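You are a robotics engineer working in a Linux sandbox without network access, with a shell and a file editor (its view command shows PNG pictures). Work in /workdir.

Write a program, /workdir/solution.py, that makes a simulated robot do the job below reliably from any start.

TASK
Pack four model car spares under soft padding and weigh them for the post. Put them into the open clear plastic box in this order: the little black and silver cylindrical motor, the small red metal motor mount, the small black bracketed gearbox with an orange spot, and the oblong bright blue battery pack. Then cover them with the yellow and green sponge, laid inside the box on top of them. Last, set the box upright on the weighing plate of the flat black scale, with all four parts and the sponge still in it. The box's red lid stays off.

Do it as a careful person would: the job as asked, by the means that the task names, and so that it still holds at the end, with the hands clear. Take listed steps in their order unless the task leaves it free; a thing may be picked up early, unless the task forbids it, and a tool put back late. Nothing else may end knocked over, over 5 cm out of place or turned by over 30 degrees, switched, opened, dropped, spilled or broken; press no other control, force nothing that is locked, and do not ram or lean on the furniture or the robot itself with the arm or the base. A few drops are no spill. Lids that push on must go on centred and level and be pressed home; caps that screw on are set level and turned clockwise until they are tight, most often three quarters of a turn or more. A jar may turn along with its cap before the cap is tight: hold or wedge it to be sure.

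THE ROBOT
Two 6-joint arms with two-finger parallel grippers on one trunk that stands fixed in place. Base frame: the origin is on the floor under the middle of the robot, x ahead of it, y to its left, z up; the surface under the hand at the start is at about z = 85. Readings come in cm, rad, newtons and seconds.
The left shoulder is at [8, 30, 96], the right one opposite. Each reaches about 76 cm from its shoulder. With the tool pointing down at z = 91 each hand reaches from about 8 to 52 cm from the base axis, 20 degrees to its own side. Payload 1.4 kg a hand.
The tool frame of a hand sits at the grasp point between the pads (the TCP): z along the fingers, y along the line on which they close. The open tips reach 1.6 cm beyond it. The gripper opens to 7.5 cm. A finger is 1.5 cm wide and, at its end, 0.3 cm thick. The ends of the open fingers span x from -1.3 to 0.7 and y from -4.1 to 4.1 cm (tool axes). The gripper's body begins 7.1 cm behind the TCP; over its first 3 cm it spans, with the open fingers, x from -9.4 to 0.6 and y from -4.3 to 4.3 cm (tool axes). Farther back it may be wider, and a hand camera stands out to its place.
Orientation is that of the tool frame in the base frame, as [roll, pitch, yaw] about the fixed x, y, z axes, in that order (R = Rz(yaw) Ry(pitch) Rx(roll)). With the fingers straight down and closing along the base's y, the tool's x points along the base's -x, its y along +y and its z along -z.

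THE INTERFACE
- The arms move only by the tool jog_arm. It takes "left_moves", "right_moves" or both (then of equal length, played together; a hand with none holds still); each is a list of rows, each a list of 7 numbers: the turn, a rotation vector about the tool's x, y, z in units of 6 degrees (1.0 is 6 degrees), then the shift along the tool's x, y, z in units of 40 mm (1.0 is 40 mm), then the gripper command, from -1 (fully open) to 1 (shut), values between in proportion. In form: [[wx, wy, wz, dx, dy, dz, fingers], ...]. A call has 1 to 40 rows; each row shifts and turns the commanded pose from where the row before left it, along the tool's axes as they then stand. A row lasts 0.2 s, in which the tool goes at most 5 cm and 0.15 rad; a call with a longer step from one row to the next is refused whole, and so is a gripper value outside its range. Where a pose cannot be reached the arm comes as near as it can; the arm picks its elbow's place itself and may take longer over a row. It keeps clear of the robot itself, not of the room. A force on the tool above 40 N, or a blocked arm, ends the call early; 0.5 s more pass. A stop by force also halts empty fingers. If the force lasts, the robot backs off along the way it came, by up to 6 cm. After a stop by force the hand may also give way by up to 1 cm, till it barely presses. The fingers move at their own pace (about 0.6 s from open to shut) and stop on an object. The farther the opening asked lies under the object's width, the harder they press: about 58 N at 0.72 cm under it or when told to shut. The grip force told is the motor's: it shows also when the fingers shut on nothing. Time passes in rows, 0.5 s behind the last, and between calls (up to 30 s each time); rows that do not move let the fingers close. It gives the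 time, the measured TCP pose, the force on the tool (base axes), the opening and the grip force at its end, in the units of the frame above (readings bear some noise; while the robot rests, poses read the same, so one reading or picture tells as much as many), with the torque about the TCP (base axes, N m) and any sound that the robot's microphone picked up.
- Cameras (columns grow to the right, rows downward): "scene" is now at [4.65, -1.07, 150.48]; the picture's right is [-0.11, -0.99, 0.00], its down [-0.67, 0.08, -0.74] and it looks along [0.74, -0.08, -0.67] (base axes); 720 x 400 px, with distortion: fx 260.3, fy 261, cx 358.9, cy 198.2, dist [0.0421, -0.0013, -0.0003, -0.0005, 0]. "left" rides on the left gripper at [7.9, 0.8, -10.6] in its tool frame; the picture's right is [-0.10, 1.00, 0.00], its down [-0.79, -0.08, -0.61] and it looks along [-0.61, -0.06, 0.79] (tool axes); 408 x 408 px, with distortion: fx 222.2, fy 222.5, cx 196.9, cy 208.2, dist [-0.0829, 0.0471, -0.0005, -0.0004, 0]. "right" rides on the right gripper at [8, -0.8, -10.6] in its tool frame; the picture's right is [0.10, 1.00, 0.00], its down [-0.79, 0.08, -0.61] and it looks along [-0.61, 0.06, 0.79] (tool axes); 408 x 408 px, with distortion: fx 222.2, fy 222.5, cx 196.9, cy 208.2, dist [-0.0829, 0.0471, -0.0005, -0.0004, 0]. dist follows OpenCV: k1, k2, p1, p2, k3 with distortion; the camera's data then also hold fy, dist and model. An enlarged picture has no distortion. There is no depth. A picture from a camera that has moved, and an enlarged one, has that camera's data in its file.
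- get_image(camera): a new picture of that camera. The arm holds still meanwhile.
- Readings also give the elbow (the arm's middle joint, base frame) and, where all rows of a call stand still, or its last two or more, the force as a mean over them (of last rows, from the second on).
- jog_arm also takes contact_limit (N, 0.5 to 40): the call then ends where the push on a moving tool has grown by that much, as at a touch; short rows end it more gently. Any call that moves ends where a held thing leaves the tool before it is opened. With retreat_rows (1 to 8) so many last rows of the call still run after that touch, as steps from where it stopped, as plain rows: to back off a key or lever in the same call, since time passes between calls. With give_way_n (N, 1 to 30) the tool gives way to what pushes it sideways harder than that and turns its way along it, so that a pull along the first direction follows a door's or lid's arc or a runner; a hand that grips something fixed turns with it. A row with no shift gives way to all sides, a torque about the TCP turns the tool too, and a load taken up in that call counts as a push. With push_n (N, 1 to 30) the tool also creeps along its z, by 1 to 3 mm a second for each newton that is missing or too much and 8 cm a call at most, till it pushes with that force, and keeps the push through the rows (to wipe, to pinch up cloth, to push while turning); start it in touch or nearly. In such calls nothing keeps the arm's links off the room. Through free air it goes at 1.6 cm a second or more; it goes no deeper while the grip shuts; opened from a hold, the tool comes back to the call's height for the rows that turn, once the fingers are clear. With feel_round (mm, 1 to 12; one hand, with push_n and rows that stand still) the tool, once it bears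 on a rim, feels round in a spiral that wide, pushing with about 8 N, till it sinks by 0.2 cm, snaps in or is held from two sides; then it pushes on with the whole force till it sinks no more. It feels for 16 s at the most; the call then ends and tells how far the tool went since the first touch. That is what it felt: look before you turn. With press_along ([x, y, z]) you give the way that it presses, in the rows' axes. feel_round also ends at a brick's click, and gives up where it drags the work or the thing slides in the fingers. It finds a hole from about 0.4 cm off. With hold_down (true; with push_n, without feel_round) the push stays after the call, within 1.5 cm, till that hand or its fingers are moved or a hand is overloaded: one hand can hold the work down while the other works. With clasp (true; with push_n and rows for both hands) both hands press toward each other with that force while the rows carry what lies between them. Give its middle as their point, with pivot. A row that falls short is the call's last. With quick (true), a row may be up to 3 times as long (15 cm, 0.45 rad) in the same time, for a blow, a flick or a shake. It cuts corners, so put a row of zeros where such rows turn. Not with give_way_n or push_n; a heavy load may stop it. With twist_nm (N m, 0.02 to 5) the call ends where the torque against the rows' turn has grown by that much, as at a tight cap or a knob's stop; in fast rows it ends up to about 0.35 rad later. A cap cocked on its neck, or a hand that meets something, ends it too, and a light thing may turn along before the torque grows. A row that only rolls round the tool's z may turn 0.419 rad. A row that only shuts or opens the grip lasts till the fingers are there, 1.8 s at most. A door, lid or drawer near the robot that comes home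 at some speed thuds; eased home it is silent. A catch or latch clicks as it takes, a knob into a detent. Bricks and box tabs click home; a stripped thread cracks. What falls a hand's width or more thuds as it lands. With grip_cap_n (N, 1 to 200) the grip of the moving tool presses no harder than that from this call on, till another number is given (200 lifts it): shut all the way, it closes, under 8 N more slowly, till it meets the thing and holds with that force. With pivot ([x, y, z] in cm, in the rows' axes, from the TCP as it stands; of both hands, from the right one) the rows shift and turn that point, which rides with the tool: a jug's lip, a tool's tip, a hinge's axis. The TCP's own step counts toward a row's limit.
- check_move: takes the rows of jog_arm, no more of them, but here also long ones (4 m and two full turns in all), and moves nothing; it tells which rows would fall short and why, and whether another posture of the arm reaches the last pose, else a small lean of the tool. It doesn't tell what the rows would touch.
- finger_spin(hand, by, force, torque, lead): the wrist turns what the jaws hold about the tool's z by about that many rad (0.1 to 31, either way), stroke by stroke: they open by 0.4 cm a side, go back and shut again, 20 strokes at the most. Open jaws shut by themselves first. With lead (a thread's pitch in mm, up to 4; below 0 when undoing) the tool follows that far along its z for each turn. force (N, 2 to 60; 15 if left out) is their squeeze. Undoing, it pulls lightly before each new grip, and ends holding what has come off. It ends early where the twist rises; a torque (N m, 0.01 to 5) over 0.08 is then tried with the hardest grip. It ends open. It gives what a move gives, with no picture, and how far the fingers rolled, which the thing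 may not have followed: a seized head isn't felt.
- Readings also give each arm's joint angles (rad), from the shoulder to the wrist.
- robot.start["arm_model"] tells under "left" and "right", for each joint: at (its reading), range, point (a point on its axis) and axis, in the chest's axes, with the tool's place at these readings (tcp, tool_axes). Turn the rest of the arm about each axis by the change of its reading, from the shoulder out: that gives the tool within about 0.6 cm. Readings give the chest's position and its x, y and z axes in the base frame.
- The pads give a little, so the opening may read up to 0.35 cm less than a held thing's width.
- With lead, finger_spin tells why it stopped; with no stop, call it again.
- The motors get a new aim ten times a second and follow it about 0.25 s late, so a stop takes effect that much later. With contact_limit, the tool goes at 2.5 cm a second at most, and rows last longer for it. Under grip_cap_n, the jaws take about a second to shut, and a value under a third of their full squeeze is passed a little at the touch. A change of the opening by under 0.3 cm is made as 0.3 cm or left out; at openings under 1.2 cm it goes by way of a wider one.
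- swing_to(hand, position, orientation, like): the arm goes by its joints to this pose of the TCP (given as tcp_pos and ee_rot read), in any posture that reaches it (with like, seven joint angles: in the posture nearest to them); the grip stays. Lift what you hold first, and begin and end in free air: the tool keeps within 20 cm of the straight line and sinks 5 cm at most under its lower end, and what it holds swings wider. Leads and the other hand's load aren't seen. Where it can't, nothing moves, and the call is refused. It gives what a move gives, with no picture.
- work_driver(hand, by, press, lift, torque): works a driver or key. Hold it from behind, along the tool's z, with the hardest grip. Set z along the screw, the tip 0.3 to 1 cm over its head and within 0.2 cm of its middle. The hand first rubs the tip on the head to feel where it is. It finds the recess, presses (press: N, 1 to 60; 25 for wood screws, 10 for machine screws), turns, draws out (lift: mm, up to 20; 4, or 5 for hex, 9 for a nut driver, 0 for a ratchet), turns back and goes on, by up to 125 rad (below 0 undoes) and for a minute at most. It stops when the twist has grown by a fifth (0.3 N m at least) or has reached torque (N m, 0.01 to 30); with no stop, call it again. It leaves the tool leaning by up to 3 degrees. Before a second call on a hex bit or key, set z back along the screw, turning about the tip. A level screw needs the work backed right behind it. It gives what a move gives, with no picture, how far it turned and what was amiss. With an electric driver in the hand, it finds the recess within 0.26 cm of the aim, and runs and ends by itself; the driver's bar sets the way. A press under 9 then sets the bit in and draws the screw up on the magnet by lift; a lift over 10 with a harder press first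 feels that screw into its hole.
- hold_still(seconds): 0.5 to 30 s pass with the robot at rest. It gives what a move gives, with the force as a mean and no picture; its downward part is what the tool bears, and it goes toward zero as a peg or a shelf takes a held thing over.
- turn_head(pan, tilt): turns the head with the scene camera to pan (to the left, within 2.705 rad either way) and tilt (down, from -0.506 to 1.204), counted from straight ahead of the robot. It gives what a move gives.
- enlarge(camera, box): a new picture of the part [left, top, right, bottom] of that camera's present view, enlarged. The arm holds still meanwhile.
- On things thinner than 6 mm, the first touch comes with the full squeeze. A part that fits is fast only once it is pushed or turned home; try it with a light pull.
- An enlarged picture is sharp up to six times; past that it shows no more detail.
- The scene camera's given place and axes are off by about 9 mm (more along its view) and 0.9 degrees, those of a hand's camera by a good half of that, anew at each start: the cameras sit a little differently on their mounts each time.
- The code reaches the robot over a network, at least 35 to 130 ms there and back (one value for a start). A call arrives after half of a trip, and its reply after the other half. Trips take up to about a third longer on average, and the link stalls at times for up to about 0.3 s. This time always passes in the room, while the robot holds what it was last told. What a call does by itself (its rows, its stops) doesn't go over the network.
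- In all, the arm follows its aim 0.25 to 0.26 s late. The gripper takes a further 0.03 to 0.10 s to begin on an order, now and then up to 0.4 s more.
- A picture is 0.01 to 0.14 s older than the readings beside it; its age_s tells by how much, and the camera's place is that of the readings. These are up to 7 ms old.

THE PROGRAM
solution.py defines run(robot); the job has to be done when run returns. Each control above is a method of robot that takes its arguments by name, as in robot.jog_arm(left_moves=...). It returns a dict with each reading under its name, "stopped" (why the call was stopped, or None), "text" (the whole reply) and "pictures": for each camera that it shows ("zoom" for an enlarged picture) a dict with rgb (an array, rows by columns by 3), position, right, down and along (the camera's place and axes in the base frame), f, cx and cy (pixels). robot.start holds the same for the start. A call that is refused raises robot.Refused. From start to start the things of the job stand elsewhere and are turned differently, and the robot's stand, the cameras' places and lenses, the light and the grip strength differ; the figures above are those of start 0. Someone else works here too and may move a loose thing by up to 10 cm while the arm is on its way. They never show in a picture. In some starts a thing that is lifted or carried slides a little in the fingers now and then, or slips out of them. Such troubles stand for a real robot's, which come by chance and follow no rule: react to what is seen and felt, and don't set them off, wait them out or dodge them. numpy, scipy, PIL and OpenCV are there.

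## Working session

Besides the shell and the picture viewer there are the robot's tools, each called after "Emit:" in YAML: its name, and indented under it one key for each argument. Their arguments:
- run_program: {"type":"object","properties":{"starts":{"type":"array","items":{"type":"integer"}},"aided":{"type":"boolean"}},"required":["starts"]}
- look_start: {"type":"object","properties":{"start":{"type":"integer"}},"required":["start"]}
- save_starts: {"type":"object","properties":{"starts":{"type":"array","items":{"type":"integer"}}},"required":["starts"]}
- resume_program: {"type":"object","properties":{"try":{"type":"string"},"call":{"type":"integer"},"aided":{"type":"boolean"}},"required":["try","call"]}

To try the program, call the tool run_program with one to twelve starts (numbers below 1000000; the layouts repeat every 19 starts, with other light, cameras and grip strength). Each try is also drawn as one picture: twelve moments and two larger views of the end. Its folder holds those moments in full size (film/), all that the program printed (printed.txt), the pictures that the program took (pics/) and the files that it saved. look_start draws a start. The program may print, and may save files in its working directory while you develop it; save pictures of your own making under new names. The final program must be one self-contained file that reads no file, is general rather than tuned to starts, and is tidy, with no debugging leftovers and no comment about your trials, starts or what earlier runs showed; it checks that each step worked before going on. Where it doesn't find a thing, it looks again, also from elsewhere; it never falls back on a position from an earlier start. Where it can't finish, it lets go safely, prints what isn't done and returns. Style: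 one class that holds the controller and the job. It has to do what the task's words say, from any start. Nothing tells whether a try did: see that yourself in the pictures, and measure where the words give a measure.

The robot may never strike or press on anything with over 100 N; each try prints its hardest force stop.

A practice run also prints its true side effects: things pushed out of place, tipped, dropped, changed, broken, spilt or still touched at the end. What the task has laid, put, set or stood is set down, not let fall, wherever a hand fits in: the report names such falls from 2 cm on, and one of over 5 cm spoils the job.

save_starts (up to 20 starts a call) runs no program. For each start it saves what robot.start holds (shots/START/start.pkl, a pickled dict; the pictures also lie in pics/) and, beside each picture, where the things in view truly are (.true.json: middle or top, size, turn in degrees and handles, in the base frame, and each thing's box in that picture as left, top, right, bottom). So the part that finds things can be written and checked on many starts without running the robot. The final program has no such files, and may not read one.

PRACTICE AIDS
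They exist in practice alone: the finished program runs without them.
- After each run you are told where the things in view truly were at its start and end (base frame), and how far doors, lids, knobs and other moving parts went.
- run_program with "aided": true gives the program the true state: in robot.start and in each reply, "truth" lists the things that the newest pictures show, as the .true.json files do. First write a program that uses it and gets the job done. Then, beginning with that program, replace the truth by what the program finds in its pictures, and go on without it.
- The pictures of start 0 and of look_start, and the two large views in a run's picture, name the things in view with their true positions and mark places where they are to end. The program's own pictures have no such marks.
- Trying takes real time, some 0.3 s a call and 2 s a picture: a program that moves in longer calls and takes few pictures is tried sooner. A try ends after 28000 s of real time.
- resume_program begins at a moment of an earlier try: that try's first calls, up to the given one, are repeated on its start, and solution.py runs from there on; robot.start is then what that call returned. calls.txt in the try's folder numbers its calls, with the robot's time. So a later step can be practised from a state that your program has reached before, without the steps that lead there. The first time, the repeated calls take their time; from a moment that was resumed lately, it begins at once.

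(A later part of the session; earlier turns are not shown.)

```bash
cd /workdir/dev; sed -n 1,400p p4_job.py
```

```text
# ------------------------------------------------------------------------------------ the packer

CHART_LOW, CHART_HIGH = np.array([28.0, -58.0]), np.array([92.0, 50.0])
WORK_MIDDLE = np.array([55.0, -2.0, TABLE])
CHART_TILES = [[x, y, TABLE] for x, y in ((46, 20), (68, 22), (46, -24), (68, -26), (56, -2))]
SEARCH_PLACES = [[x, y, TABLE] for x, y in ((50, 16), (52, -22), (64, 20), (66, -18), (44, 34), (60, 0))]
PRESS_DEPTH, TRIES = 2.0, 10
READING_DOUBT, POSTURE_DOUBT = np.array([0.08] * 3 + [1.0] * 3), np.array([0.006] * 3 + [0.5, 0.5, 0.2])
STILL_SCORE = {"box": 0.33, "sponge": 0.5, **dict.fromkeys(PARTS, 0.33)}
SHINE_WEIGHT = {"motor": 2.0, "gearbox": -2.0}
GRIP_FORCE = {"sponge": 8.0, "box": 200.0, **dict.fromkeys(PARTS, 25.0)}


def raised(pose, rise):
    return pose + [0, 0, rise, 0, 0, 0]


def mounted(view, pose):
    """A view given in the tool's frame, in the base frame."""
    axes = tool_axes(pose)
    return changed(view, eye=pose[:3] + axes @ view.eye, axes=axes @ view.axes)


class Packer:
    """Moves the arms, keeps track of the things, and does the job step by step."""

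    def __init__(self, robot):
        self.robot, self.state = robot, dict(robot.start)
        self.hands = [Record(name=name, side=side, shoulder=SHOULDER * [1, side, 1], shift=np.zeros(3),
                             twist=np.zeros(3), lens=np.zeros(3), opening=FULL_OPENING, load=None)
                      for name, side in SIDES.items()]
        self.head, self.head_fix, self.chart, self.table = None, np.zeros(6), None, None
        self.things, self.packed, self.missed = {}, {}, {}

    # ---- moving

    def call(self, control, **arguments):
        reply = getattr(self.robot, control)(**arguments)
        self.state.update(reply)
        return reply

    def reading(self, hand):
        return (np.array(self.state[hand.name + "_tcp_pos"], float),
                Rotation.from_euler("xyz", self.state[hand.name + "_ee_rot"]).as_matrix())

    def pose(self, hand):
        """Where the tool truly is, as far as its camera has shown."""
        position, axes = self.reading(hand)
        return tool_pose(position + hand.shift, skew(hand, position, axes) @ axes)

    def jog(self, hand, steps, **limits):
        """Plays rows of six numbers with the hand's opening, and tells whether they ran to their end."""
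        rows = [[*map(float, step), 1 - 2 * hand.opening / FULL_OPENING] for step in steps]
        return all(not self.call("jog_arm", **{hand.name + "_moves": rows[first:first + 40]}, **limits)["stopped"]
                   for first in range(0, len(rows), 40))

    def move(self, hand, goal, pace=3.0, **limits):
        """Goes to a pose at about this many cm a row, easing in and out."""
        start = self.pose(hand)
        way = route(hand, start, goal, np.linspace(0, 1, 9))
        turns = Rotation.from_matrix(tool_axes(way))
        length = np.maximum(np.linalg.norm(np.diff(way[:, :3], axis=0), axis=1),
                            34 * (turns[:-1].inv() * turns[1:]).magnitude()).max() * 8
        times = np.linspace(0, 1, int(length / pace) + 2)
        position, axes = as_read(hand, route(hand, start, goal, times - 0.07 * np.sin(2 * np.pi * times)))
        turns = Rotation.from_matrix(axes)
        steps = np.c_[(turns[:-1].inv() * turns[1:]).as_rotvec() / rad(6),
                      turns[:-1].inv().apply(np.diff(position, axis=0)) / 4]
        return self.jog(hand, steps, **limits)

    def miss(self, hand, goal):
        """How far the tool is from a pose, in cm; a tenth of a rad counts as half a cm."""
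        error = self.pose(hand) - goal
        return max(np.linalg.norm(error[:3]), 5 * np.abs(wrap(error[3:])).max())

    def settle_at(self, hand, goal, tolerance, pace=1.0, **limits):
        """Moves to a pose and makes up for what the soft joints fall short by."""
        for _ in range(3):
            if not self.move(hand, goal, pace, **limits):
                return False
            if self.miss(hand, goal) < tolerance:
                break
        return True

    def withdraw(self, hand, goal, pace):
        """Goes up to a pose. The shoulder starts alone: it lags, and the wrist would dip the fingers meanwhile."""
        start = self.pose(hand)
        for _ in range(3):
            self.move(hand, shrugged(hand, self.pose(hand), 2.0), 1.0)
            if self.pose(hand)[2] > start[2] + 0.3:
                break
        self.settle_at(hand, goal, 0.8, pace)

    def above(self, hand, pose, z):
        """The pose raised to this height, tilted and drawn in as far as the arm needs for that."""
        inward, tilt = combinations(np.arange(0, 25, 0.5), rad([0, 5, -5, 10, -10]))
        poses = np.tile(raised(pose, max(z - pose[2], 0)), (len(tilt), 1))
        poses[:, :2] -= np.outer(inward, [np.cos(bearing(hand, pose)), np.sin(bearing(hand, pose))])
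        poses[:, 4] += tilt
        return poses[np.argmin(inward + 12 * np.abs(tilt) + 100 * (joint_room(hand, poses) < 0.03))]

    def travel(self, hand, goal, z=TRAVEL_Z, pace=3.0):
        """Goes to a pose by way of a height that clears the things on the table."""
        for pose in (self.above(hand, self.pose(hand), z), self.above(hand, goal, z), goal):
            if self.miss(hand, pose) > 0.6 and not self.move(hand, pose, pace):
                return False
        return True

    def park(self, hand):
        """Takes the hand out to its side, clear of the table and of the head's view."""
        hand.opening = FULL_OPENING
        self.travel(hand, np.array([22, hand.side * 55, 101, hand.side * rad(57), rad(10), 0]))

    def set_fingers(self, hand, opening, **limits):
        hand.opening = opening
        self.jog(hand, np.zeros((4, 6)), **limits)

    def width(self, hand):
        return self.state[hand.name + "_grip_width"]

    # ---- seeing

    def zoom(self, point, half):
        """The head's enlarged view round a point; half is half its height in the camera's own pixels."""
        half = np.array([1.8 * half, half])
        size = np.array(self.head.seen.shape[::-1])
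        middle = np.clip(project(nudged(self.head, self.head_fix, self.head.eye), np.array(point)), half, size - half)
        reply = self.robot.enlarge(camera="scene", box=[int(v) for v in np.r_[middle - half, middle + half]])
        return nudged(make_view(reply["pictures"]["zoom"]), self.head_fix, self.head.eye)

    def hand_view(self, hand):
        """A new picture of the hand's camera, in the tool's frame, without the fingers and their load."""
        view = make_view(self.robot.get_image(camera=hand.name)["pictures"][hand.name])
        position, axes = self.reading(hand)
        view = changed(view, eye=axes.T @ (view.eye - position) + hand.lens, axes=axes.T @ view.axes)
        edges = finger_edges(self.width(hand), np.array(FINGER_Z))
        pieces = [finger[:, k:k + 2].reshape(-1, 3) for finger in edges for k in range(len(FINGER_Z) - 1)]
        if hand.load and hand.load.name != "box":
            pieces.append(hand.load.corners)
        return changed(view, seen=(~grown(paint(view, pieces), 4)).astype(np.float32))

    def look(self, hand):
        """Corrects the hand's pose by the table's grain, and gives its camera's view."""
        view, pose = self.hand_view(hand), self.pose(hand)
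        match = register(self.chart, mounted(view, pose), pose[:3], POSTURE_DOUBT, 14)
        if match and np.linalg.norm(hand.shift + match.nudge[3:]) < 2.5:
            self.correct(hand, self.reading(hand), turn(match.nudge[:3]) @ tool_axes(pose), pose[:3] + match.nudge[3:])
        return mounted(view, self.pose(hand))

    @staticmethod
    def correct(hand, reading, true_axes, true_position):
        position, axes = reading
        hand.shift = true_position - position
        hand.twist = np.linalg.solve(wrist(hand, position, axes)[2], Rotation.from_matrix(true_axes @ axes.T).as_rotvec())

    def make_chart(self, tiles):
        self.chart = stitch(tiles, CHART_LOW, CHART_HIGH, GRAIN_PER_CM)
        self.chart.pattern = grain(self.chart, self.chart.grid)[0]
        self.table = read_colours(self.chart).table

    def vantages(self, hand):
        """Poses from which the hand sees much bare table, best first and well apart."""
        swing, out = combinations(rad(np.arange(-55, 56, 5)), np.arange(38, 57, 3))
        spots = hand.shoulder[:2] + out[:, None] * np.c_[np.cos(swing), np.sin(swing)]
        poses = np.c_[spots, np.full(len(out), TRAVEL_Z), swing, rad(np.clip(1.8 * (out - 36), 5, 35)), 0 * out]
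        bare = blur(bare_table(self.chart), 5 * GRAIN_PER_CM)
        scores = sample(self.chart, bare, np.insert(spots, 2, TABLE, axis=1)[None])[0] - 0.004 * out
        free = (joint_room(hand, poses) > 0.03) & (distance("clutter", self.things["clutter"], poses[:, :3] * [1, 1, 0]) > 5)
        chosen = []
        for pose in poses[free][np.argsort(-scores[free])]:
            if all(np.linalg.norm(pose[:2] - other[:2]) > 12 for other in chosen):
                chosen.append(pose)
        return chosen

    def calibrate(self, hand):
        """Finds the hand camera's place on the hand, and matches two of its views with the chart."""
        sightings = []
        for pose in self.vantages(hand)[:5]:
            self.travel(hand, pose)
            view, reading = self.hand_view(hand), self.reading(hand)
            shift = camera_shift([view])
            hand.lens = hand.lens + shift
            view = mounted(changed(view, eye=view.eye + shift), tool_pose(*reading))
            match = register(self.chart, view, reading[0], READING_DOUBT, 30)
            if match:
                sightings.append(changed(match, view=view, tcp=reading[0], hand=hand, reading=reading))
            if len(sightings) == 2:
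                break
        self.park(hand)
        if not sightings:
            raise RuntimeError(f"the {hand.name} hand's camera does not recognise the table")
        return sightings

    def set_up(self):
        """Clears the head's view, charts the table, and brings the three cameras into agreement."""
        for hand in self.hands:
            self.park(hand)
        self.call("turn_head", pan=0.0, tilt=0.9)
        self.head = make_view(self.robot.get_image(camera="scene")["pictures"]["scene"])
        tiles = [self.zoom(point, 50) for point in CHART_TILES] + [self.zoom(WORK_MIDDLE, 100)]
        self.make_chart(tiles)
        self.things = self.recognise(tiles, {}, None)
        sightings = [sighting for hand in self.hands for sighting in self.calibrate(hand)]
        self.head_fix, *nudges = head_nudge(self.head, sightings)
        for sighting, nudge in zip(sightings, nudges):
            position, axes = sighting.reading
            self.correct(sighting.hand, sighting.reading, turn(nudge[:3]) @ axes, position + nudge[3:])
        self.make_chart([nudged(tile, self.head_fix, self.head.eye) for tile in tiles])
        self.survey()

    def find_box(self, views):
        """The box on the table or on the scale, or None; its x axis keeps its direction from look to look."""
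        old = self.things.get("box", Record(at=WORK_MIDDLE, yaw=rad(-90)))
        box = fit_box(views, old.at, 1.5, old.yaw + rad([-4, 0, 4]))
        if box.score < 0.6:
            box = fit_box(views, WORK_MIDDLE, 32, old.yaw + rad(np.arange(-88, 91, 4)))
        if box.score < 0.4:
            return None
        on_scale = "scale" in self.things and distance("scale", self.things["scale"], box.at * [1, 1, 0]) < 0
        level, height = TABLE + on_scale * SHAPES["scale"].size[2], SHAPES["box"].size[2]
        near = cast(views[0].eye, box.at + height * UP - views[0].eye, level + height) - height * UP
        return fit_box(views, near, 1.0, box.yaw + rad([-2, 0, 2]))

    def recognise(self, views, things, close_view):
        """Adds to the known things those that these views show on the table, and maps what else is there."""
        view, things = read_colours(stitch(views, CHART_LOW, CHART_HIGH, 8), self.table), dict(things)
        for name, find in (("box", lambda visible: self.find_box(views)),
                           ("scale", lambda visible: find_scale(view, visible, self.things.get("scale"))),
                           ("sponge", lambda visible: find_sponge(view, visible))):
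            if name not in things and name not in self.packed:
                thing = find(view.known & ~covered(view, things))
                things.update({name: thing} if thing else {})
        shade = covered(view, {"sponge": things["sponge"]}, 1.0) if "sponge" in things else False
        visible = view.known & (~(covered(view, things) | shade) | view.blue | view.vivid)
        spots = [spot for spot in spot_parts(view, visible)
                 if "box" not in things or beside(to_local(things["box"], spot.at), 15, 8, RIM_CORNER) > 0]
        if close_view:
            wanted = [name for name in PARTS if name not in things and name not in self.packed]
            things.update(self.name_parts(spots, wanted, things, close_view))
        for spot in spots:
            visible &= np.linalg.norm(view.grid - spot.at, axis=-1) > 3
        return {"clutter": clutter_map(view, visible), **things}

    def survey(self, known=()):
        """Finds what lies on the table in the head's view, besides the known things."""
        self.things = self.recognise([self.zoom(WORK_MIDDLE, 100)], known, lambda spot: self.zoom(spot.at, 25))

    def search(self, name):
        """Looks again with the head, then with the hands' cameras, first where the box hides the table."""
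        self.survey(self.things)
        places = np.array(SEARCH_PLACES, float)
        if "box" in self.things:
            over_rim = to_world(self.things["box"], [[along, 0, 11] for along in (-5, 5)])
            places = np.vstack([cast(self.head.eye, over_rim - self.head.eye, TABLE), places])
        for place in places:
            if name in self.things:
                return
            patch = place + prism(3, 3, 0, 2)[:20]
            best = min((viewpoint(hand, patch, self.things) for hand in self.hands), key=lambda option: option.cost)
            if best.cost < WORST_COST:
                self.travel(best.hand, best.pose)
                view = self.look(best.hand)
                self.things = self.recognise([view], self.things, lambda spot: view)
                self.park(best.hand)
        if name not in self.things:
            raise RuntimeError(f"the {name} is not to be seen")

    def name_parts(self, spots, wanted, things, close_view):
        """Tells by close views which of the small things is which of the wanted parts."""
        fits = {}
        for index, spot in enumerate(spots):
            names = [name for name in spot.names if name in wanted]
            known = [name for name in names if name in self.things and np.linalg.norm(self.things[name].at - spot.at) < 0.8]
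            if known and known[0] != wanted[0]:
                fits[index, known[0]] = self.things[known[0]]
            elif names:
                views, yaws = [close_view(spot)], rad(np.arange(0, 360, 10))
                fits.update({(index, name): fit_small(views, self.table, things, name, spot.at, yaws) for name in names})
        merits = np.zeros((len(spots), len(wanted)))
        for (index, name), fit in fits.items():
            if fit.score > 0.4:
                merits[index, wanted.index(name)] = 2 + fit.score + SHINE_WEIGHT.get(name, 0) * (fit.shine - 0.15)
        return {wanted[column]: fits[index, wanted[column]]
                for index, column in zip(*linear_sum_assignment(merits, maximize=True)) if merits[index, column]}

    def is_placed(self, name, laid=None):
        """Tells whether the head sees the thing where it belongs, and notes what is packed.

        A part that is hidden by the rim counts as packed if it was laid there and the box has stayed."""
        box = self.things.get("box")
        if name == "box":
            scale = self.things.get("scale")
            return bool(box and scale and np.linalg.norm(to_local(scale, box.at)[:2] - [PLATE_OFFSET, 0]) < 2.2)
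        self.packed.pop(name, None)
        if name in self.things or not box:
            return False
        views = [self.zoom(box.at + 2 * UP, 36)]
        if name == "sponge":
            thing = find_cover(views, box, SPONGE_TOP)
            if thing and not lies_flat(thing):
                self.things[name], thing = placed(box, find_cover(views, box, PERCHED_TOP) or thing), None
        else:
            others = {key: placed(box, self.packed[key]) if key in self.packed else self.things[key]
                      for key in PARTS if key in {**self.packed, **self.things}}
            thing = find_packed(views, box, name, others)
            if not thing and laid and np.linalg.norm(laid.box.at - box.at) < 1.5:
                thing = laid
        if thing:
            self.packed[name] = thing
        return bool(thing)

    # ---- handling

    def refit(self, view, name):
        """The thing as this view shows it, if it is still at its last known place."""
        old = self.things[name]
        if name == "box":
            new, play = fit_box([view], old.at, 2.5, [old.yaw]), 2.5
        else:
            new, play = fit_small([view], self.table, self.things, name, old.at, [old.yaw]), 1.5
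        still = new.score > STILL_SCORE[name] and np.abs(new.at - old.at).max() < play
        return changed(old, at=new.at) if still else None

    def vantage(self, hand, name, hover):
        """The pose over a thing, or one near it if the hand's camera could not see the thing well from there."""
        length, width, height = SHAPES[name].size
        top = to_world(self.things[name], np.insert(outline(length / 2, width / 2, width / 3), 2, height, axis=1))
        return viewpoint(hand, top, self.things, hover).pose

    def descend(self, hand, pose, rises):
        """Goes down to a pose in stages, gently. Tells whether the hand got there."""
        for rise in rises:
            if not self.settle_at(hand, backed(pose, rise), 0.22 if rise == rises[-1] else 0.45, contact_limit=18):
                break
        return self.miss(hand, pose) < 0.6

    def holds(self, hand):
        least = {"box": 0.1, "sponge": 1.5}.get(hand.load.name, 0.6)
        return self.width(hand) > least

    def pick(self, name, plan):
        """Takes the thing up, and tells whether the hand holds it.

        If the hand's camera misses the thing, the head has to see it at that place once more."""
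        hand, old, rise = plan.hand, self.things[name], PICK_RISE[name]
        vantage = self.vantage(hand, name, backed(plan.pose, rise))
        hand.opening = FULL_OPENING if name == "box" else plan.opening
        if not self.travel(hand, vantage):
            return False
        confirmed = np.linalg.norm(self.missed.pop(name, np.inf) - old.at) < 0.8
        new = self.refit(self.look(hand), name) or confirmed and old
        if not new:
            self.missed[name] = old.at
            return False
        self.things[name], hand.opening = new, plan.opening
        pose = carried(plan.pose, old, new)
        if self.miss(hand, backed(pose, rise)) > 2.5:
            self.travel(hand, backed(pose, rise), TABLE + 11)
            self.look(hand)
        if self.descend(hand, pose, (2.8, 1.4, 0)):
            self.set_fingers(hand, 0.0, grip_cap_n=GRIP_FORCE[name])
            hand.load = load_of(name, new, self.pose(hand), plan.width)
            if self.holds(hand):
                self.withdraw(hand, lift_off(hand, hand.load, self.things), 1.0 if name == "box" else 1.8)
                if self.holds(hand):
                    return True
        hand.load = None
        self.set_fingers(hand, plan.opening)
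        self.withdraw(hand, backed(np.r_[self.pose(hand)[:2], pose[2:]], rise), 2.0)
        return False

    def aim_at_box(self, hand):
        """Carries the load over the box. Gives the pose for setting it down there, or None."""
        name, start, confirmed = hand.load.name, self.pose(hand), False
        for _ in range(TRIES):
            old, place = self.things["box"], set_down(hand, hand.load, self.things, self.packed)
            if place is None:
                return None
            self.carry(hand, self.vantage(hand, "box", backed(place.pose, PLACE_RISE[name])))
            if not self.holds(hand):
                return None
            new = self.refit(self.look(hand), "box") or confirmed and old
            if new:
                self.things["box"] = new
                pose = carried(place.pose, old, new)
                self.carry(hand, backed(pose, PLACE_RISE[name]))
                return pose
            self.carry(hand, start)
            new = self.find_box([self.zoom(WORK_MIDDLE, 100)])
            if new is None:
                return None
            self.things["box"], confirmed = new, np.linalg.norm(new.at - old.at) < 1
        return None

    def aim_at_scale(self, hand):
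        """Carries the box over the scale. Gives the pose for setting it down there, or None."""
        scale, place = self.things["scale"], set_down(hand, hand.load, self.things, self.packed)
        if place is None:
            return None
        self.carry(hand, backed(place.pose, PLACE_RISE["box"]))
```

```bash
cd /workdir/dev; sed -n 401,900p p4_job.py; cat p9_dev.py; cat lg.sh
```

```text
        view = stitch([self.zoom(scale.at, 60)], scale.at[:2] - 18, scale.at[:2] + 18, 8)
        bare = grown(bare_table(view), -1) & grown(silhouette(view, "scale", scale), -1.4 * view.per_cm)
        return None if bare.sum() > 6 * view.per_cm ** 2 else place.pose

    def carry(self, hand, goal):
        """Takes the load to a pose without letting it sink under the higher of the way's two ends."""
        if hand.load.name == "box":
            self.settle_at(hand, goal, 0.8, 1.3)
        elif self.miss(hand, goal) > 0.8:
            self.travel(hand, goal, max(goal[2], self.pose(hand)[2] - 0.5), 2.2)

    def release(self, hand, pose):
        """Lets go and draws the fingers out. If they wedge in the box, lets go again from a little higher up."""
        name, opening = hand.load.name, release_opening(hand.load)
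        hand.load = None
        for rise in (0, 1.0, 2.0):
            self.set_fingers(hand, opening)
            if self.width(hand) > opening - 0.1 or rise > 1:
                self.withdraw(hand, backed(pose, max(PLACE_RISE[name], 4.5)), 1.2)
                self.set_fingers(hand, FULL_OPENING)
                if self.width(hand) > FULL_OPENING - 0.25:
                    return
                self.descend(hand, pose, (rise,))
            self.set_fingers(hand, opening - 0.7)
            self.withdraw(hand, backed(pose, rise + 1.0), 1.0)

    def put(self, hand):
        """Sets the load down at its place, or back where it was. Gives its pose in the box's frame, or None."""
        load = hand.load
        pose = self.aim_at_scale(hand) if load.name == "box" else self.aim_at_box(hand)
        if pose is None or not self.holds(hand):
            self.put_aside(hand, load.source)
            return None
        self.descend(hand, pose, (-0.2,) if load.name == "box" else (3.0, 1.4, 0))
        box, corners, held = self.things["box"], tool_points(self.pose(hand), load.corners), self.holds(hand)
        self.release(hand, pose)
        foot_place = np.r_[corners.mean(0)[:2], corners[:, 2].min()]
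        return Record(at=to_local(box, foot_place), yaw=pose[3] + load.yaw - box.yaw, box=box) if held else None

    def put_aside(self, hand, pose):
        """Sets the load down on the table."""
        if self.holds(hand):
            self.carry(hand, backed(pose, PICK_RISE[hand.load.name]))
            self.descend(hand, pose, (1.4, 0))
            self.release(hand, pose)
        hand.load = None

    def fetch_box(self, plan):
        """Stands the box at a handier place on the table."""
        if self.pick("box", plan):
            place = plan.destination(plan.hand, plan.hand.load, self.things, self.packed) or plan.place
            self.put_aside(plan.hand, place.pose)
        self.park(plan.hand)

    def draw_nearer(self, name, plan):
        """Presses the fingertips on a thing that cannot be gripped where it lies, and slides it to a better place."""
        hand, hover = plan.hand, backed(plan.pose, DRAG_RISE)
        self.travel(hand, self.vantage(hand, name, hover))
        self.look(hand)
        hand.opening = plan.opening
        if self.travel(hand, hover, TABLE + 11) and self.settle_at(hand, raised(plan.pose, 1.2), 0.3):
            self.move(hand, raised(plan.pose, -PRESS_DEPTH), 0.8)
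            self.move(hand, np.r_[plan.end[:2], self.pose(hand)[2], plan.end[3:]], 0.8)
        self.withdraw(hand, backed(self.pose(hand), DRAG_RISE), 1.5)
        self.park(hand)

    def advance(self, name):
        """Takes a thing to its place or, if that cannot be done well, prepares the way. Tells how it was laid."""
        carry_plan = partial(plan_transfer, self.hands, name, packed=self.packed)
        drag_plan = partial(plan_drag, self.hands, name)
        plan, fetch, drag, laid = carry_plan(self.things), None, None, None
        if name != "box":
            if (not plan or plan.place.cost > TIGHT_COST) and grasp_options(self.hands, name, self.things, self.packed):
                fetch = plan_fetch(self.hands, self.things, self.packed, carry_plan)
            if not plan and not fetch:
                drag = drag_plan(self.things)
                fetch = not drag and plan_fetch(self.hands, self.things, self.packed, drag_plan)
        if fetch and (not plan or fetch.cost < plan.cost - 1):
            self.fetch_box(fetch)
        elif plan:
            laid = self.put(plan.hand) if self.pick(name, plan) else None
            self.park(plan.hand)
        elif drag:
            self.draw_nearer(name, drag)
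        else:
            raise RuntimeError(f"the {name} is out of reach")
        return laid

    def transfer(self, name):
        """Brings a thing to its place, trying again till the head sees it there."""
        laid = None
        for _ in range(TRIES):
            if self.is_placed(name, laid):
                return
            for needed in ("box", "scale" if name == "box" else name):
                if needed not in self.things:
                    self.search(needed)
            laid = self.advance(name)
            self.survey()
        if not self.is_placed(name, laid):
            raise RuntimeError(f"the {name} could not be brought to its place")

    def let_go(self):
        """Puts back what a hand still holds, and takes the hands clear."""
        for hand in self.hands:
            with suppress(self.robot.Refused):
                if hand.load:
                    self.put_aside(hand, hand.load.source)
                self.park(hand)

    def run(self):
        """Does the steps in order. The last two come up again, as a check that they still hold."""
        steps = [*PARTS, "sponge", "box", "sponge", "box"]
        try:
            self.set_up()
            while steps:
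                self.transfer(steps[0])
                steps.pop(0)
        except Exception as trouble:
            print(f"Not done: {', '.join(dict.fromkeys(steps))} ({trouble}).")
            self.let_go()


def run(robot):
    Packer(robot).run()


# ======== development logging (not part of the final program)
import pickle, time, traceback
np.set_printoptions(suppress=True, precision=2, linewidth=200)
_LOG = open('dev.log', 'w'); _PICS = []; _P = [None]; _TRUTH = {}
_NAMES = {'motor': 'brushless motor', 'mount': 'motor mount', 'gearbox': 'small bracketed gearbox', 'battery': 'small battery pack', 'sponge': 'sponge', 'box': 'food box', 'scale': 'scale'}
def _log(*a):
    print('%6.1f' % _P[0].state.get('time', 0), *a, file=_LOG, flush=True)
def _fmt(x):
    if isinstance(x, Record):
        if hasattr(x, 'at'): return '(%.2f,%.2f,%.1f y%.0f s%.2f%s)' % (*x.at, np.degrees(x.yaw), getattr(x, 'score', 0), ' sh%.2f' % x.shine if hasattr(x, 'shine') else '')
        if hasattr(x, 'side'): return x.name
        if hasattr(x, 'pose'): return '<cost %.1f %s %s>' % (x.cost, _fmt(x.pose), _fmt(getattr(x, 'hand', '')))
        if hasattr(x, 'rays'): return '<n%d rot %s shift %s>' % (len(x.rays), np.degrees(x.nudge[:3]), x.nudge[3:])
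        if hasattr(x, 'logs'): return 'view'
        return 'rec'
    if isinstance(x, np.ndarray) and x.shape == (6,): return '[%.2f %.2f %.2f | %.0f %.0f %.0f]' % (*x[:3], *np.degrees(x[3:]))
    if isinstance(x, np.ndarray) and x.size > 8: return 'arr'
    if isinstance(x, dict): return ' '.join(f'{k}:{_fmt(v)}' for k, v in x.items() if k != 'clutter')
    if isinstance(x, (list, tuple)): return '[' + ','.join(_fmt(v) for v in x) + ']'
    if isinstance(x, float): return '%.2f' % x
    return str(x)
def _wrap_fn(name, args=()):
    f = globals().get(name)
    if f is None: return
    def g(*a, **k):
        t = time.process_time(); r = f(*a, **k)
        _log('   ', name, *[_fmt(a[i]) for i in args], '->', _fmt(r), '%.1fs' % (time.process_time() - t)); return r
    globals()[name] = g
for _n, _a in (('register', ()), ('fit_box', (2,)), ('fit_small', (3,)), ('find_packed', (2,)), ('find_cover', ()), ('plan_fetch', ()), ('lift_off', ()), ('camera_shift', ()), ('find_scale', ()), ('find_sponge', ()), ('viewpoint', ()), ('plan_drag', (1,))): _wrap_fn(_n, _a)
_mv = make_view
def make_view(p):
    v = _mv(p); v.picture = p; return v
def _keep(tag, v):
    p = _P[0]
    _PICS.append(dict(tag=tag, time=p.state.get('time'), picture=v.picture, eye=v.eye, axes=v.axes, seen=np.packbits(v.seen > 0), table=p.table,
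                      things={k: t for k, t in p.things.items() if k != 'clutter'}, packed=dict(p.packed), truth=dict(_TRUTH), step=getattr(p, '_step', None)))
    _log('    pic', len(_PICS) - 1, tag)
def _wrap(name, before=False, after=None):
    f = getattr(Packer, name, None)
    if f is None: return
    def g(self, *a, **k):
        _P[0] = self
        if name == 'transfer': self._step = a[0]
        if before: _log(name.upper(), *[_fmt(x) for x in a])
        r = f(self, *a, **k)
        if after: after(self, r, *a, **k)
        elif before: _log(name, '->', _fmt(r))
        return r
    setattr(Packer, name, g)
def _after_move(self, r, hand, goal, *a, **k):
    p = self.pose(hand); e = p - goal; e[3:] = wrap(e[3:])
    _log('  move', hand.name[0], _fmt(goal), 'err', e[:3], np.degrees(e[3:]).round(1), 'w%.2f' % self.width(hand), 'F', np.round(self.state[hand.name + '_wrist_force']), self.state['stopped'] or '',
         *[l for l in self.state['text'].split('\n') if 'reach' in l or 'ound' in l or 'heard' in l])
def _after_call(self, r, *a, **k):
    for t in r.get('truth') or []: _TRUTH[t['name']] = t
def _truth():
    return ' '.join('%s(%.2f,%.2f,%.2f y%.0f)' % (k[:3], *_TRUTH[n]['centre'], _TRUTH[n].get('yaw', 0)) for k, n in _NAMES.items() if n in _TRUTH and 'centre' in _TRUTH[n])
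for _n in ('transfer', 'pick', 'put', 'park', 'descend', 'draw_nearer', 'search', 'is_placed', 'let_go', 'put_aside', 'fetch_box', 'release', 'aim_at_box', 'aim_at_scale'): _wrap(_n, True)
_wrap('move', after=_after_move)
_pt = plan_transfer
def plan_transfer(*a, **k):
    r = _pt(*a, **k)
    if a[2] is _P[0].things and len(a) < 5: _log('    plan_transfer', a[1], '->', _fmt(r))
    return r
_lg = Packer.let_go
def _let_go(self):
    _log(traceback.format_exc()[-900:]); _lg(self)
Packer.let_go = _let_go
_wrap('set_fingers', after=lambda s, r, h, o, **k: _log('  fingers', o, k, '-> w%.2f' % s.width(h), 'grip', s.state[h.name + '_gripper_force'], 'pose', _fmt(s.pose(h)), 'F', np.round(s.state[h.name + '_wrist_force']), s.state['stopped'] or ''))
_wrap('zoom', after=lambda s, r, p, h: _keep('zoom%d' % h, r))
_wrap('look', after=lambda s, r, h: (_keep('look' + h.name[0] + ('H' if h.load else ''), r), _log('    bias', h.shift, np.degrees(h.twist), _truth())))
_wrap('refit', after=lambda s, r, v, n: _log('    refit', n, 'OK' if r else 'MOVED'))
_wrap('survey', after=lambda s, r, *a: _log('  survey', _fmt(s.things), '\n        truth', _truth()))
_wrap('set_up', after=lambda s, r: _log('head', np.degrees(s.head_fix[:3]), s.head_fix[3:], [(h.lens, h.shift, np.degrees(h.twist)) for h in s.hands]))
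class _Spy:
    def __init__(s, r): s._r = r
    def __getattr__(s, n):
        f = getattr(s._r, n)
        if n in ('get_image', 'enlarge'):
            def g(**k):
                r = f(**k)
                for t in r.get('truth') or []: _TRUTH[t['name']] = t
                return r
            return g
        return f
def run(robot):
    p = Packer(_Spy(robot)); _P[0] = p
    try: p.run()
    except Exception: _log(traceback.format_exc()); print(traceback.format_exc()[-600:])
    finally: pickle.dump(_PICS, open('pics.pkl', 'wb')); _log('END cpu %.0f' % time.process_time())
#!/bin/bash
# usage: lg.sh run from to [m]  (m: with moves)
f=$(ls /workdir/runs/$1*/dev.log | head -1)
awk -v a=$2 -v b=$3 '{t=$1+0; if ($1 ~ /^[0-9.]+$/) k=(t>=a && t<=b); if (k) print}' $f | grep -vE "park ->|PARK|transfer ->|descend -> True|DESCEND|release ->|^ *truth" | { if [ -z "$4" ]; then grep -vE " move [lr] .*\] *$"; else cat; fi; } | sed -E 's/ [0-9.]+s$//; s/(bias \[[^]]*\] \[[^]]*\]).*/\1/; s/,85\.0 / /g; s/ +/ /g' | cut -c1-${W:-170}
```

```bash
cd /workdir/dev; W=260 ./lg.sh 016_start90 30 130; ls /workdir/runs/016_start90 /workdir/runs/016_start90/film
```

```text
 34.7 camera_shift -> [-0.83 0.08 1.33]
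 34.7 register -> <n135 rot [ 1.28 -2.82 1.12] shift [-0.07 -0.62 0.29]>
 38.4 camera_shift -> [ 0.03 0. -0.1 ]
 38.4 register -> <n143 rot [-0.14 -3. 1.48] shift [-0.48 -0.89 0.58]>
 45.5 pic 6 zoom100
 45.5 fit_box 1.50 -> (55.27,-8.71 y-58 s0.14)
 45.5 fit_box 32 -> (50.50,-1.75 y-52 s0.57)
 45.5 fit_box 1.00 -> (50.43,-1.75 y-51 s0.67)
 45.5 find_scale -> (67.63,4.16 y45 s0.95)
 45.5 find_sponge -> (76.53,-24.52 y68 s0.92)
 45.5 pic 7 zoom25
 45.5 fit_small battery -> (48.17,16.05 y12 s0.94 sh0.27)
 45.5 pic 8 zoom25
 45.5 fit_small mount -> (54.14,22.35 y-37 s0.83 sh1.00)
 45.5 pic 9 zoom25
 45.5 fit_small motor -> (46.85,7.83 y0 s0.67 sh0.05)
 45.5 fit_small gearbox -> (47.00,8.38 y140 s0.77 sh0.07)
 45.5 pic 10 zoom25
 45.5 fit_small motor -> (43.69,12.50 y20 s0.76 sh0.42)
 45.5 fit_small gearbox -> (43.69,12.55 y-65 s0.63 sh0.41)
 45.5 survey box:(50.43,-1.75 y-51 s0.67) scale:(67.63,4.16 y45 s0.95) sponge:(76.53,-24.52 y68 s0.92) battery:(48.17,16.05 y12 s0.94 sh0.27) mount:(54.14,22.35 y-37 s0.83 sh1.00) gearbox:(47.00,8.38 y140 s0.77 sh0.07) motor:(43.69,12.50 y20 s0.76 sh0.42) 
 45.5 head [-0.26 -0.19 0.62] [ 0.16 0.82 -0.56] [(array([-0.11, 0.07, -0.42]), array([-0.05, -0.66, 0.21]), array([-1.76, 2.42, 2.02])), (array([-0.8 , 0.08, 1.23]), array([-0.12, 0.37, 0.54]), array([-2.98, 0.58, -2.23]))]
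 45.5 TRANSFER motor
 45.5 IS_PLACED motor None
 45.5 is_placed -> False
 45.5 plan_transfer motor -> <cost 0.6 [43.54 12.91 86.82 | 290 20 0] left>
 45.5 PICK motor <cost 0.6 [43.54 12.91 86.82 | 290 20 0] left>
 45.5 viewpoint -> <cost 0.0 [43.00 14.41 94.62 | 290 20 0] left>
 57.2 register -> <n113 rot [0.2 0.04 0.28] shift [ 0.5 0.38 -0.07]>
 57.2 pic 11 lookl
 57.2 bias [ 0.45 -0.28 0.14] [-1.72 2.65 1.77]
 57.2 fit_small motor -> (43.64,12.55 y20 s0.67 sh0.63)
 57.2 refit motor OK
 65.3 fingers 0.0 {'grip_cap_n': 25.0} -> w1.53 grip 22.0 pose [43.49 12.75 86.75 | -70 20 0] F [-0. 0. 2.] 
 65.3 lift_off -> [44.49 11.75 90.75 | -70 20 0]
 68.3 pick -> True
 68.3 PUT left
 68.3 AIM_AT_BOX left
 68.3 viewpoint -> <cost 0.8 [47.62 2.19 94.77 | -51 20 6] left>
 72.1 register -> <n57 rot [ 0.06 0.21 -0.14] shift [-0.18 -0.08 -0.02]>
 72.1 pic 12 looklH
 72.1 bias [ 0.27 -0.36 0.11] [-1.52 2.54 1.89]
 72.1 fit_box 2.50 -> (50.57,-1.68 y-51 s0.57)
 72.1 refit box OK
 72.1 aim_at_box -> [49.09 1.41 87.37 | -51 20 6]
 77.4 RELEASE left [49.09 1.41 87.37 | -51 20 6]
 79.0 fingers 2.1 {} -> w2.11 grip 0.1 pose [49.19 1.53 87.25 | -51 20 7] F [-1. -0. 1.] 
 84.7 fingers 7.5 {} -> w7.51 grip 0.0 pose [47.84 2.32 95.05 | -51 20 6] F [ 1. -1. -0.] 
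 84.7 put -> (-3.12,0.90,0.4 y90 s0.00)
 91.4 pic 13 zoom100
 91.4 fit_box 1.50 -> (50.43,-1.75 y-51 s0.66)
 91.4 fit_box 1.00 -> (50.43,-1.75 y-51 s0.66)
 91.4 find_scale -> (67.63,4.16 y45 s0.96)
 91.4 find_sponge -> (76.28,-24.39 y68 s0.92)
 91.4 pic 14 zoom25
 91.4 fit_small motor -> (62.07,10.10 y138 s0.48 sh0.00)
 91.4 fit_small gearbox -> (61.17,9.15 y-155 s0.50 sh0.00)
 91.4 survey box:(50.43,-1.75 y-51 s0.66) scale:(67.63,4.16 y45 s0.96) sponge:(76.28,-24.39 y68 s0.92) battery:(48.17,16.05 y12 s0.94 sh0.27) mount:(54.14,22.35 y-37 s0.83 sh1.00) motor:(62.07,10.10 y138 s0.48 sh0.00) gearbox:(47.00,8.38 y140 s0.77 sh0.07) 
 91.4 IS_PLACED motor (-3.12,0.90,0.4 y90 s0.00)
 91.4 is_placed -> False
 91.4 plan_transfer motor -> None
 91.4 plan_drag motor -> <cost 14.9 [61.80 11.01 87.77 | -40 37 0] left>
 91.4 DRAW_NEARER motor <cost 14.9 [61.80 11.01 87.77 | -40 37 0] left>
 91.4 viewpoint -> <cost 0.5 [60.81 11.82 91.27 | -40 37 0] left>
 103.3 register -> <n55 rot [-0.28 0.09 0.07] shift [-0.29 0.15 0.08]>
 103.3 pic 15 lookl
 103.3 bias [-0.02 -0.21 0.19] [-1.57 2.34 1.65]
 123.2 draw_nearer -> None
 123.2 pic 16 zoom100
 123.2 fit_box 1.50 -> (50.43,-1.75 y-51 s0.66)
 123.2 fit_box 1.00 -> (50.43,-1.75 y-51 s0.66)
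 123.2 find_scale -> (67.63,4.16 y45 s0.96)
 123.2 find_sponge -> (76.53,-24.51 y68 s0.92)
 123.2 pic 17 zoom25
 123.2 fit_small motor -> (61.92,10.04 y138 s0.52 sh0.00)
 123.2 fit_small gearbox -> (62.72,10.79 y-152 s0.52 sh0.00)
 123.2 survey box:(50.43,-1.75 y-51 s0.66) scale:(67.63,4.16 y45 s0.96) sponge:(76.53,-24.51 y68 s0.92) battery:(48.17,16.05 y12 s0.94 sh0.27) mount:(54.14,22.35 y-37 s0.83 sh1.00) motor:(61.92,10.04 y138 s0.52 sh0.00) gearbox:(47.00,8.38 y140 s0.77 sh0.07) 
 123.2 IS_PLACED motor None
 123.2 is_placed -> False
 123.2 plan_transfer motor -> None
 123.2 plan_drag motor -> <cost 13.9 [61.65 10.95 87.77 | -40 37 0] left>
 123.2 DRAW_NEARER motor <cost 13.9 [61.65 10.95 87.77 | -40 37 0] left>
 123.2 viewpoint -> <cost 0.5 [60.67 11.76 91.27 | -40 37 0] left>
/workdir/runs/016_start90:
calls.txt
dev.log
film
film.png
pics
pics.pkl
printed.txt
solution.py

/workdir/runs/016_start90/film:
00_0s.png
01_18s.png
02_45s.png
03_75s.png
04_91s.png
05_116s.png
06_142s.png
07_177s.png
08_212s.png
09_276s.png
10_334s.png
11_385s.png
```

```bash
cd /workdir/dev; cat showpics.py; cat lib.py; python showpics.py 016_start90 6,13,14 2 1
```

```text
import pickle,sys,glob,numpy as np,cv2
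from viz import mont
def load(run): return pickle.load(open(glob.glob(f'/workdir/runs/{run}*/pics.pkl')[0],'rb'))
if __name__=='__main__':
    P=load(sys.argv[1]); sel=sys.argv[2]; cols=int(sys.argv[3]); sc=float(sys.argv[4])
    idx=[int(a) for a in sel.split(',')] if sel[0].isdigit() else [i for i,p in enumerate(P) if p['tag'].startswith(sel)]
    mont([P[i]['picture']['rgb'] for i in idx],cols,sys.argv[5] if len(sys.argv)>5 else '/tmp/a.png',sc,[f"{i} {P[i]['tag']} {P[i]['step']}" for i in idx])
import pickle,glob,sys,time
exec(open('/workdir/dev/p1_head.py').read()+open('/workdir/dev/p2_find.py').read()+open('/workdir/dev/p3_plan.py').read())
from viz import mont
np.set_printoptions(suppress=True,precision=2,linewidth=200)
def load(run): return pickle.load(open(glob.glob(f'/workdir/runs/{run}*/pics.pkl')[0],'rb'))
def view_of(p):
    v=make_view(p['picture']); seen=np.unpackbits(p['seen'])[:v.seen.size].reshape(v.seen.shape).astype(np.float32)
    return changed(v,eye=p['eye'],axes=p['axes'],seen=seen)
def rgb(v): return (np.exp(v.logs)-10).clip(0,255).astype(np.uint8)
```

View /tmp/a.png

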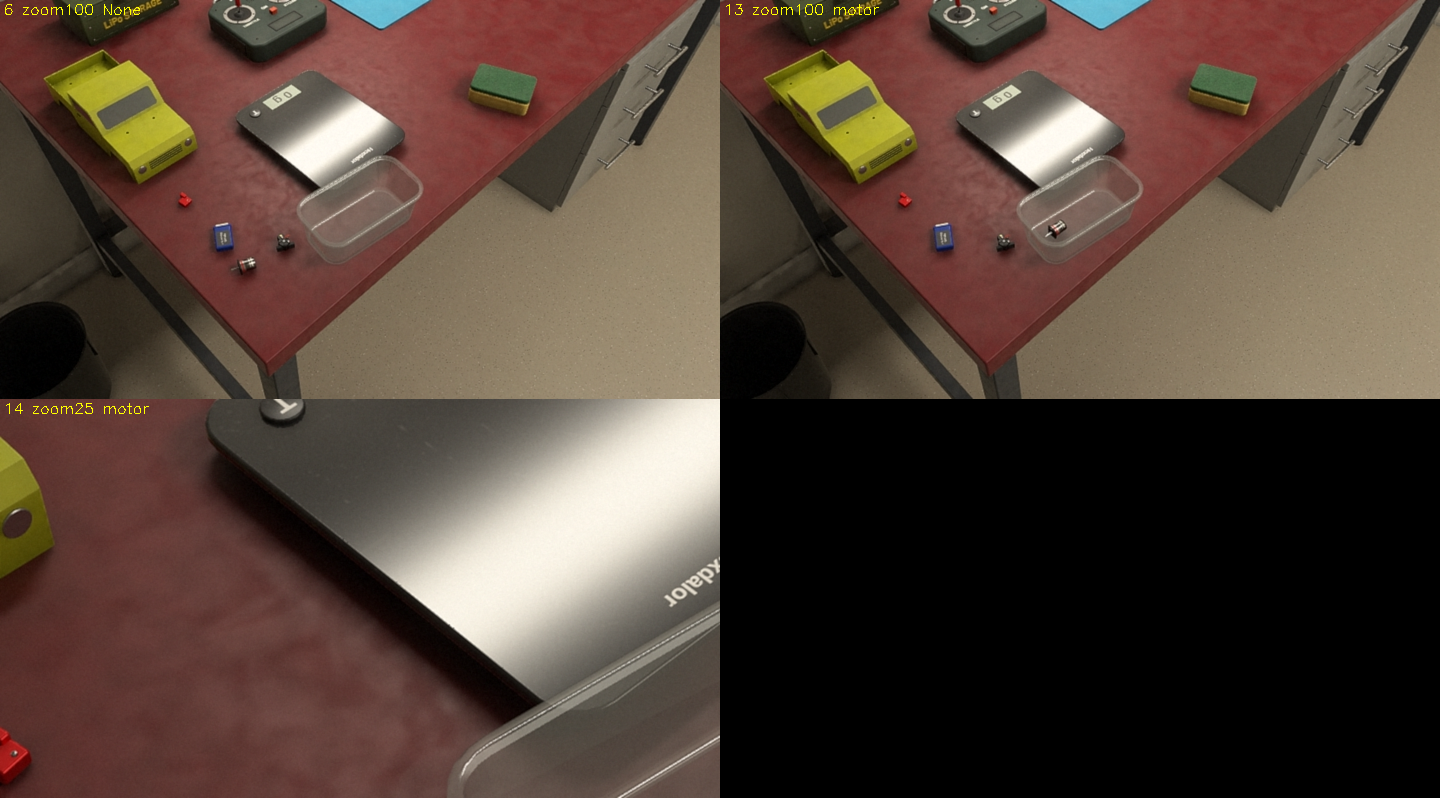

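```bash
cd /workdir/dev; cat t22.py; ls; ls ../shots | head -80 | tr '\n' ' '
```

```text
from lib import *
N={'motor': 'brushless motor', 'mount': 'motor mount', 'gearbox': 'small bracketed gearbox', 'battery': 'small battery pack'}
# head zooms and hand looks of motor / gearbox against each other and the truth
for d in sorted(glob.glob('/workdir/runs/01[1-9]*/pics.pkl')):
    run=d.split('/')[3]; P=load(run); o=run
    for name in ('motor','gearbox'):
        L=[p for p in P if p['tag'] in('lookl','lookr') and p['step']==name and name in p['things']]
        if not L: continue
        p=L[0]; th=p['things']; tr=p['truth'][N[name]]
        Z=[z for z in P if z['tag']=='zoom25' and z['time']<p['time'] and np.linalg.norm(project(view_of(z),th[name].at)-view_of(z).centre*0-np.array(view_of(z).seen.shape[::-1])/2)<25]
        if not Z: continue
        f={k:fit_small([view_of(Z[-1])],p['table'],th,k,th[name].at,rad(np.arange(0,360,10))) for k in ('motor','gearbox')}
        h=fit_small([view_of(p)],p['table'],th,name,f[name].at,[f[name].yaw]); m={k:v.score+{'motor':2,'gearbox':-2}[k]*(v.shine-.15) for k,v in f.items()}
        o+=' | %s s%.2f merit%.2f/%.2f dyaw%4.0f hand s%.2f d%.2f'%(name[:3],f[name].score,m['motor'],m['gearbox'],np.degrees(wrap(f[name].yaw-rad(tr['yaw']))),h.score,np.linalg.norm(h.at-f[name].at))
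    print(o)
__pycache__
base_exp.py
build.sh
clean.py
e1.py
e2.py
e3.py
ed.py
kin.py
lg.sh
lib.py
p1_head.py
p2_find.py
p3_plan.py
p4_job.py
p9_dev.py
p9x.py
p9y.py
reg.py
show_truth.py
showpics.py
sumry.py
t1.py
t10.py
t11.py
t12.py
t13.py
t14.py
t15.py
t16.py
t17.py
t18.py
t19.py
t2.py
t20.py
t21.py
t22.py
t23.py
t24.py
t3.py
t4.py
t5.py
t6.py
t7.py
t8.py
t9.py
viz.py
0 1 10 11 12 13 14 15 16 17 18 2 3 4 5 6 7 8 9 
```

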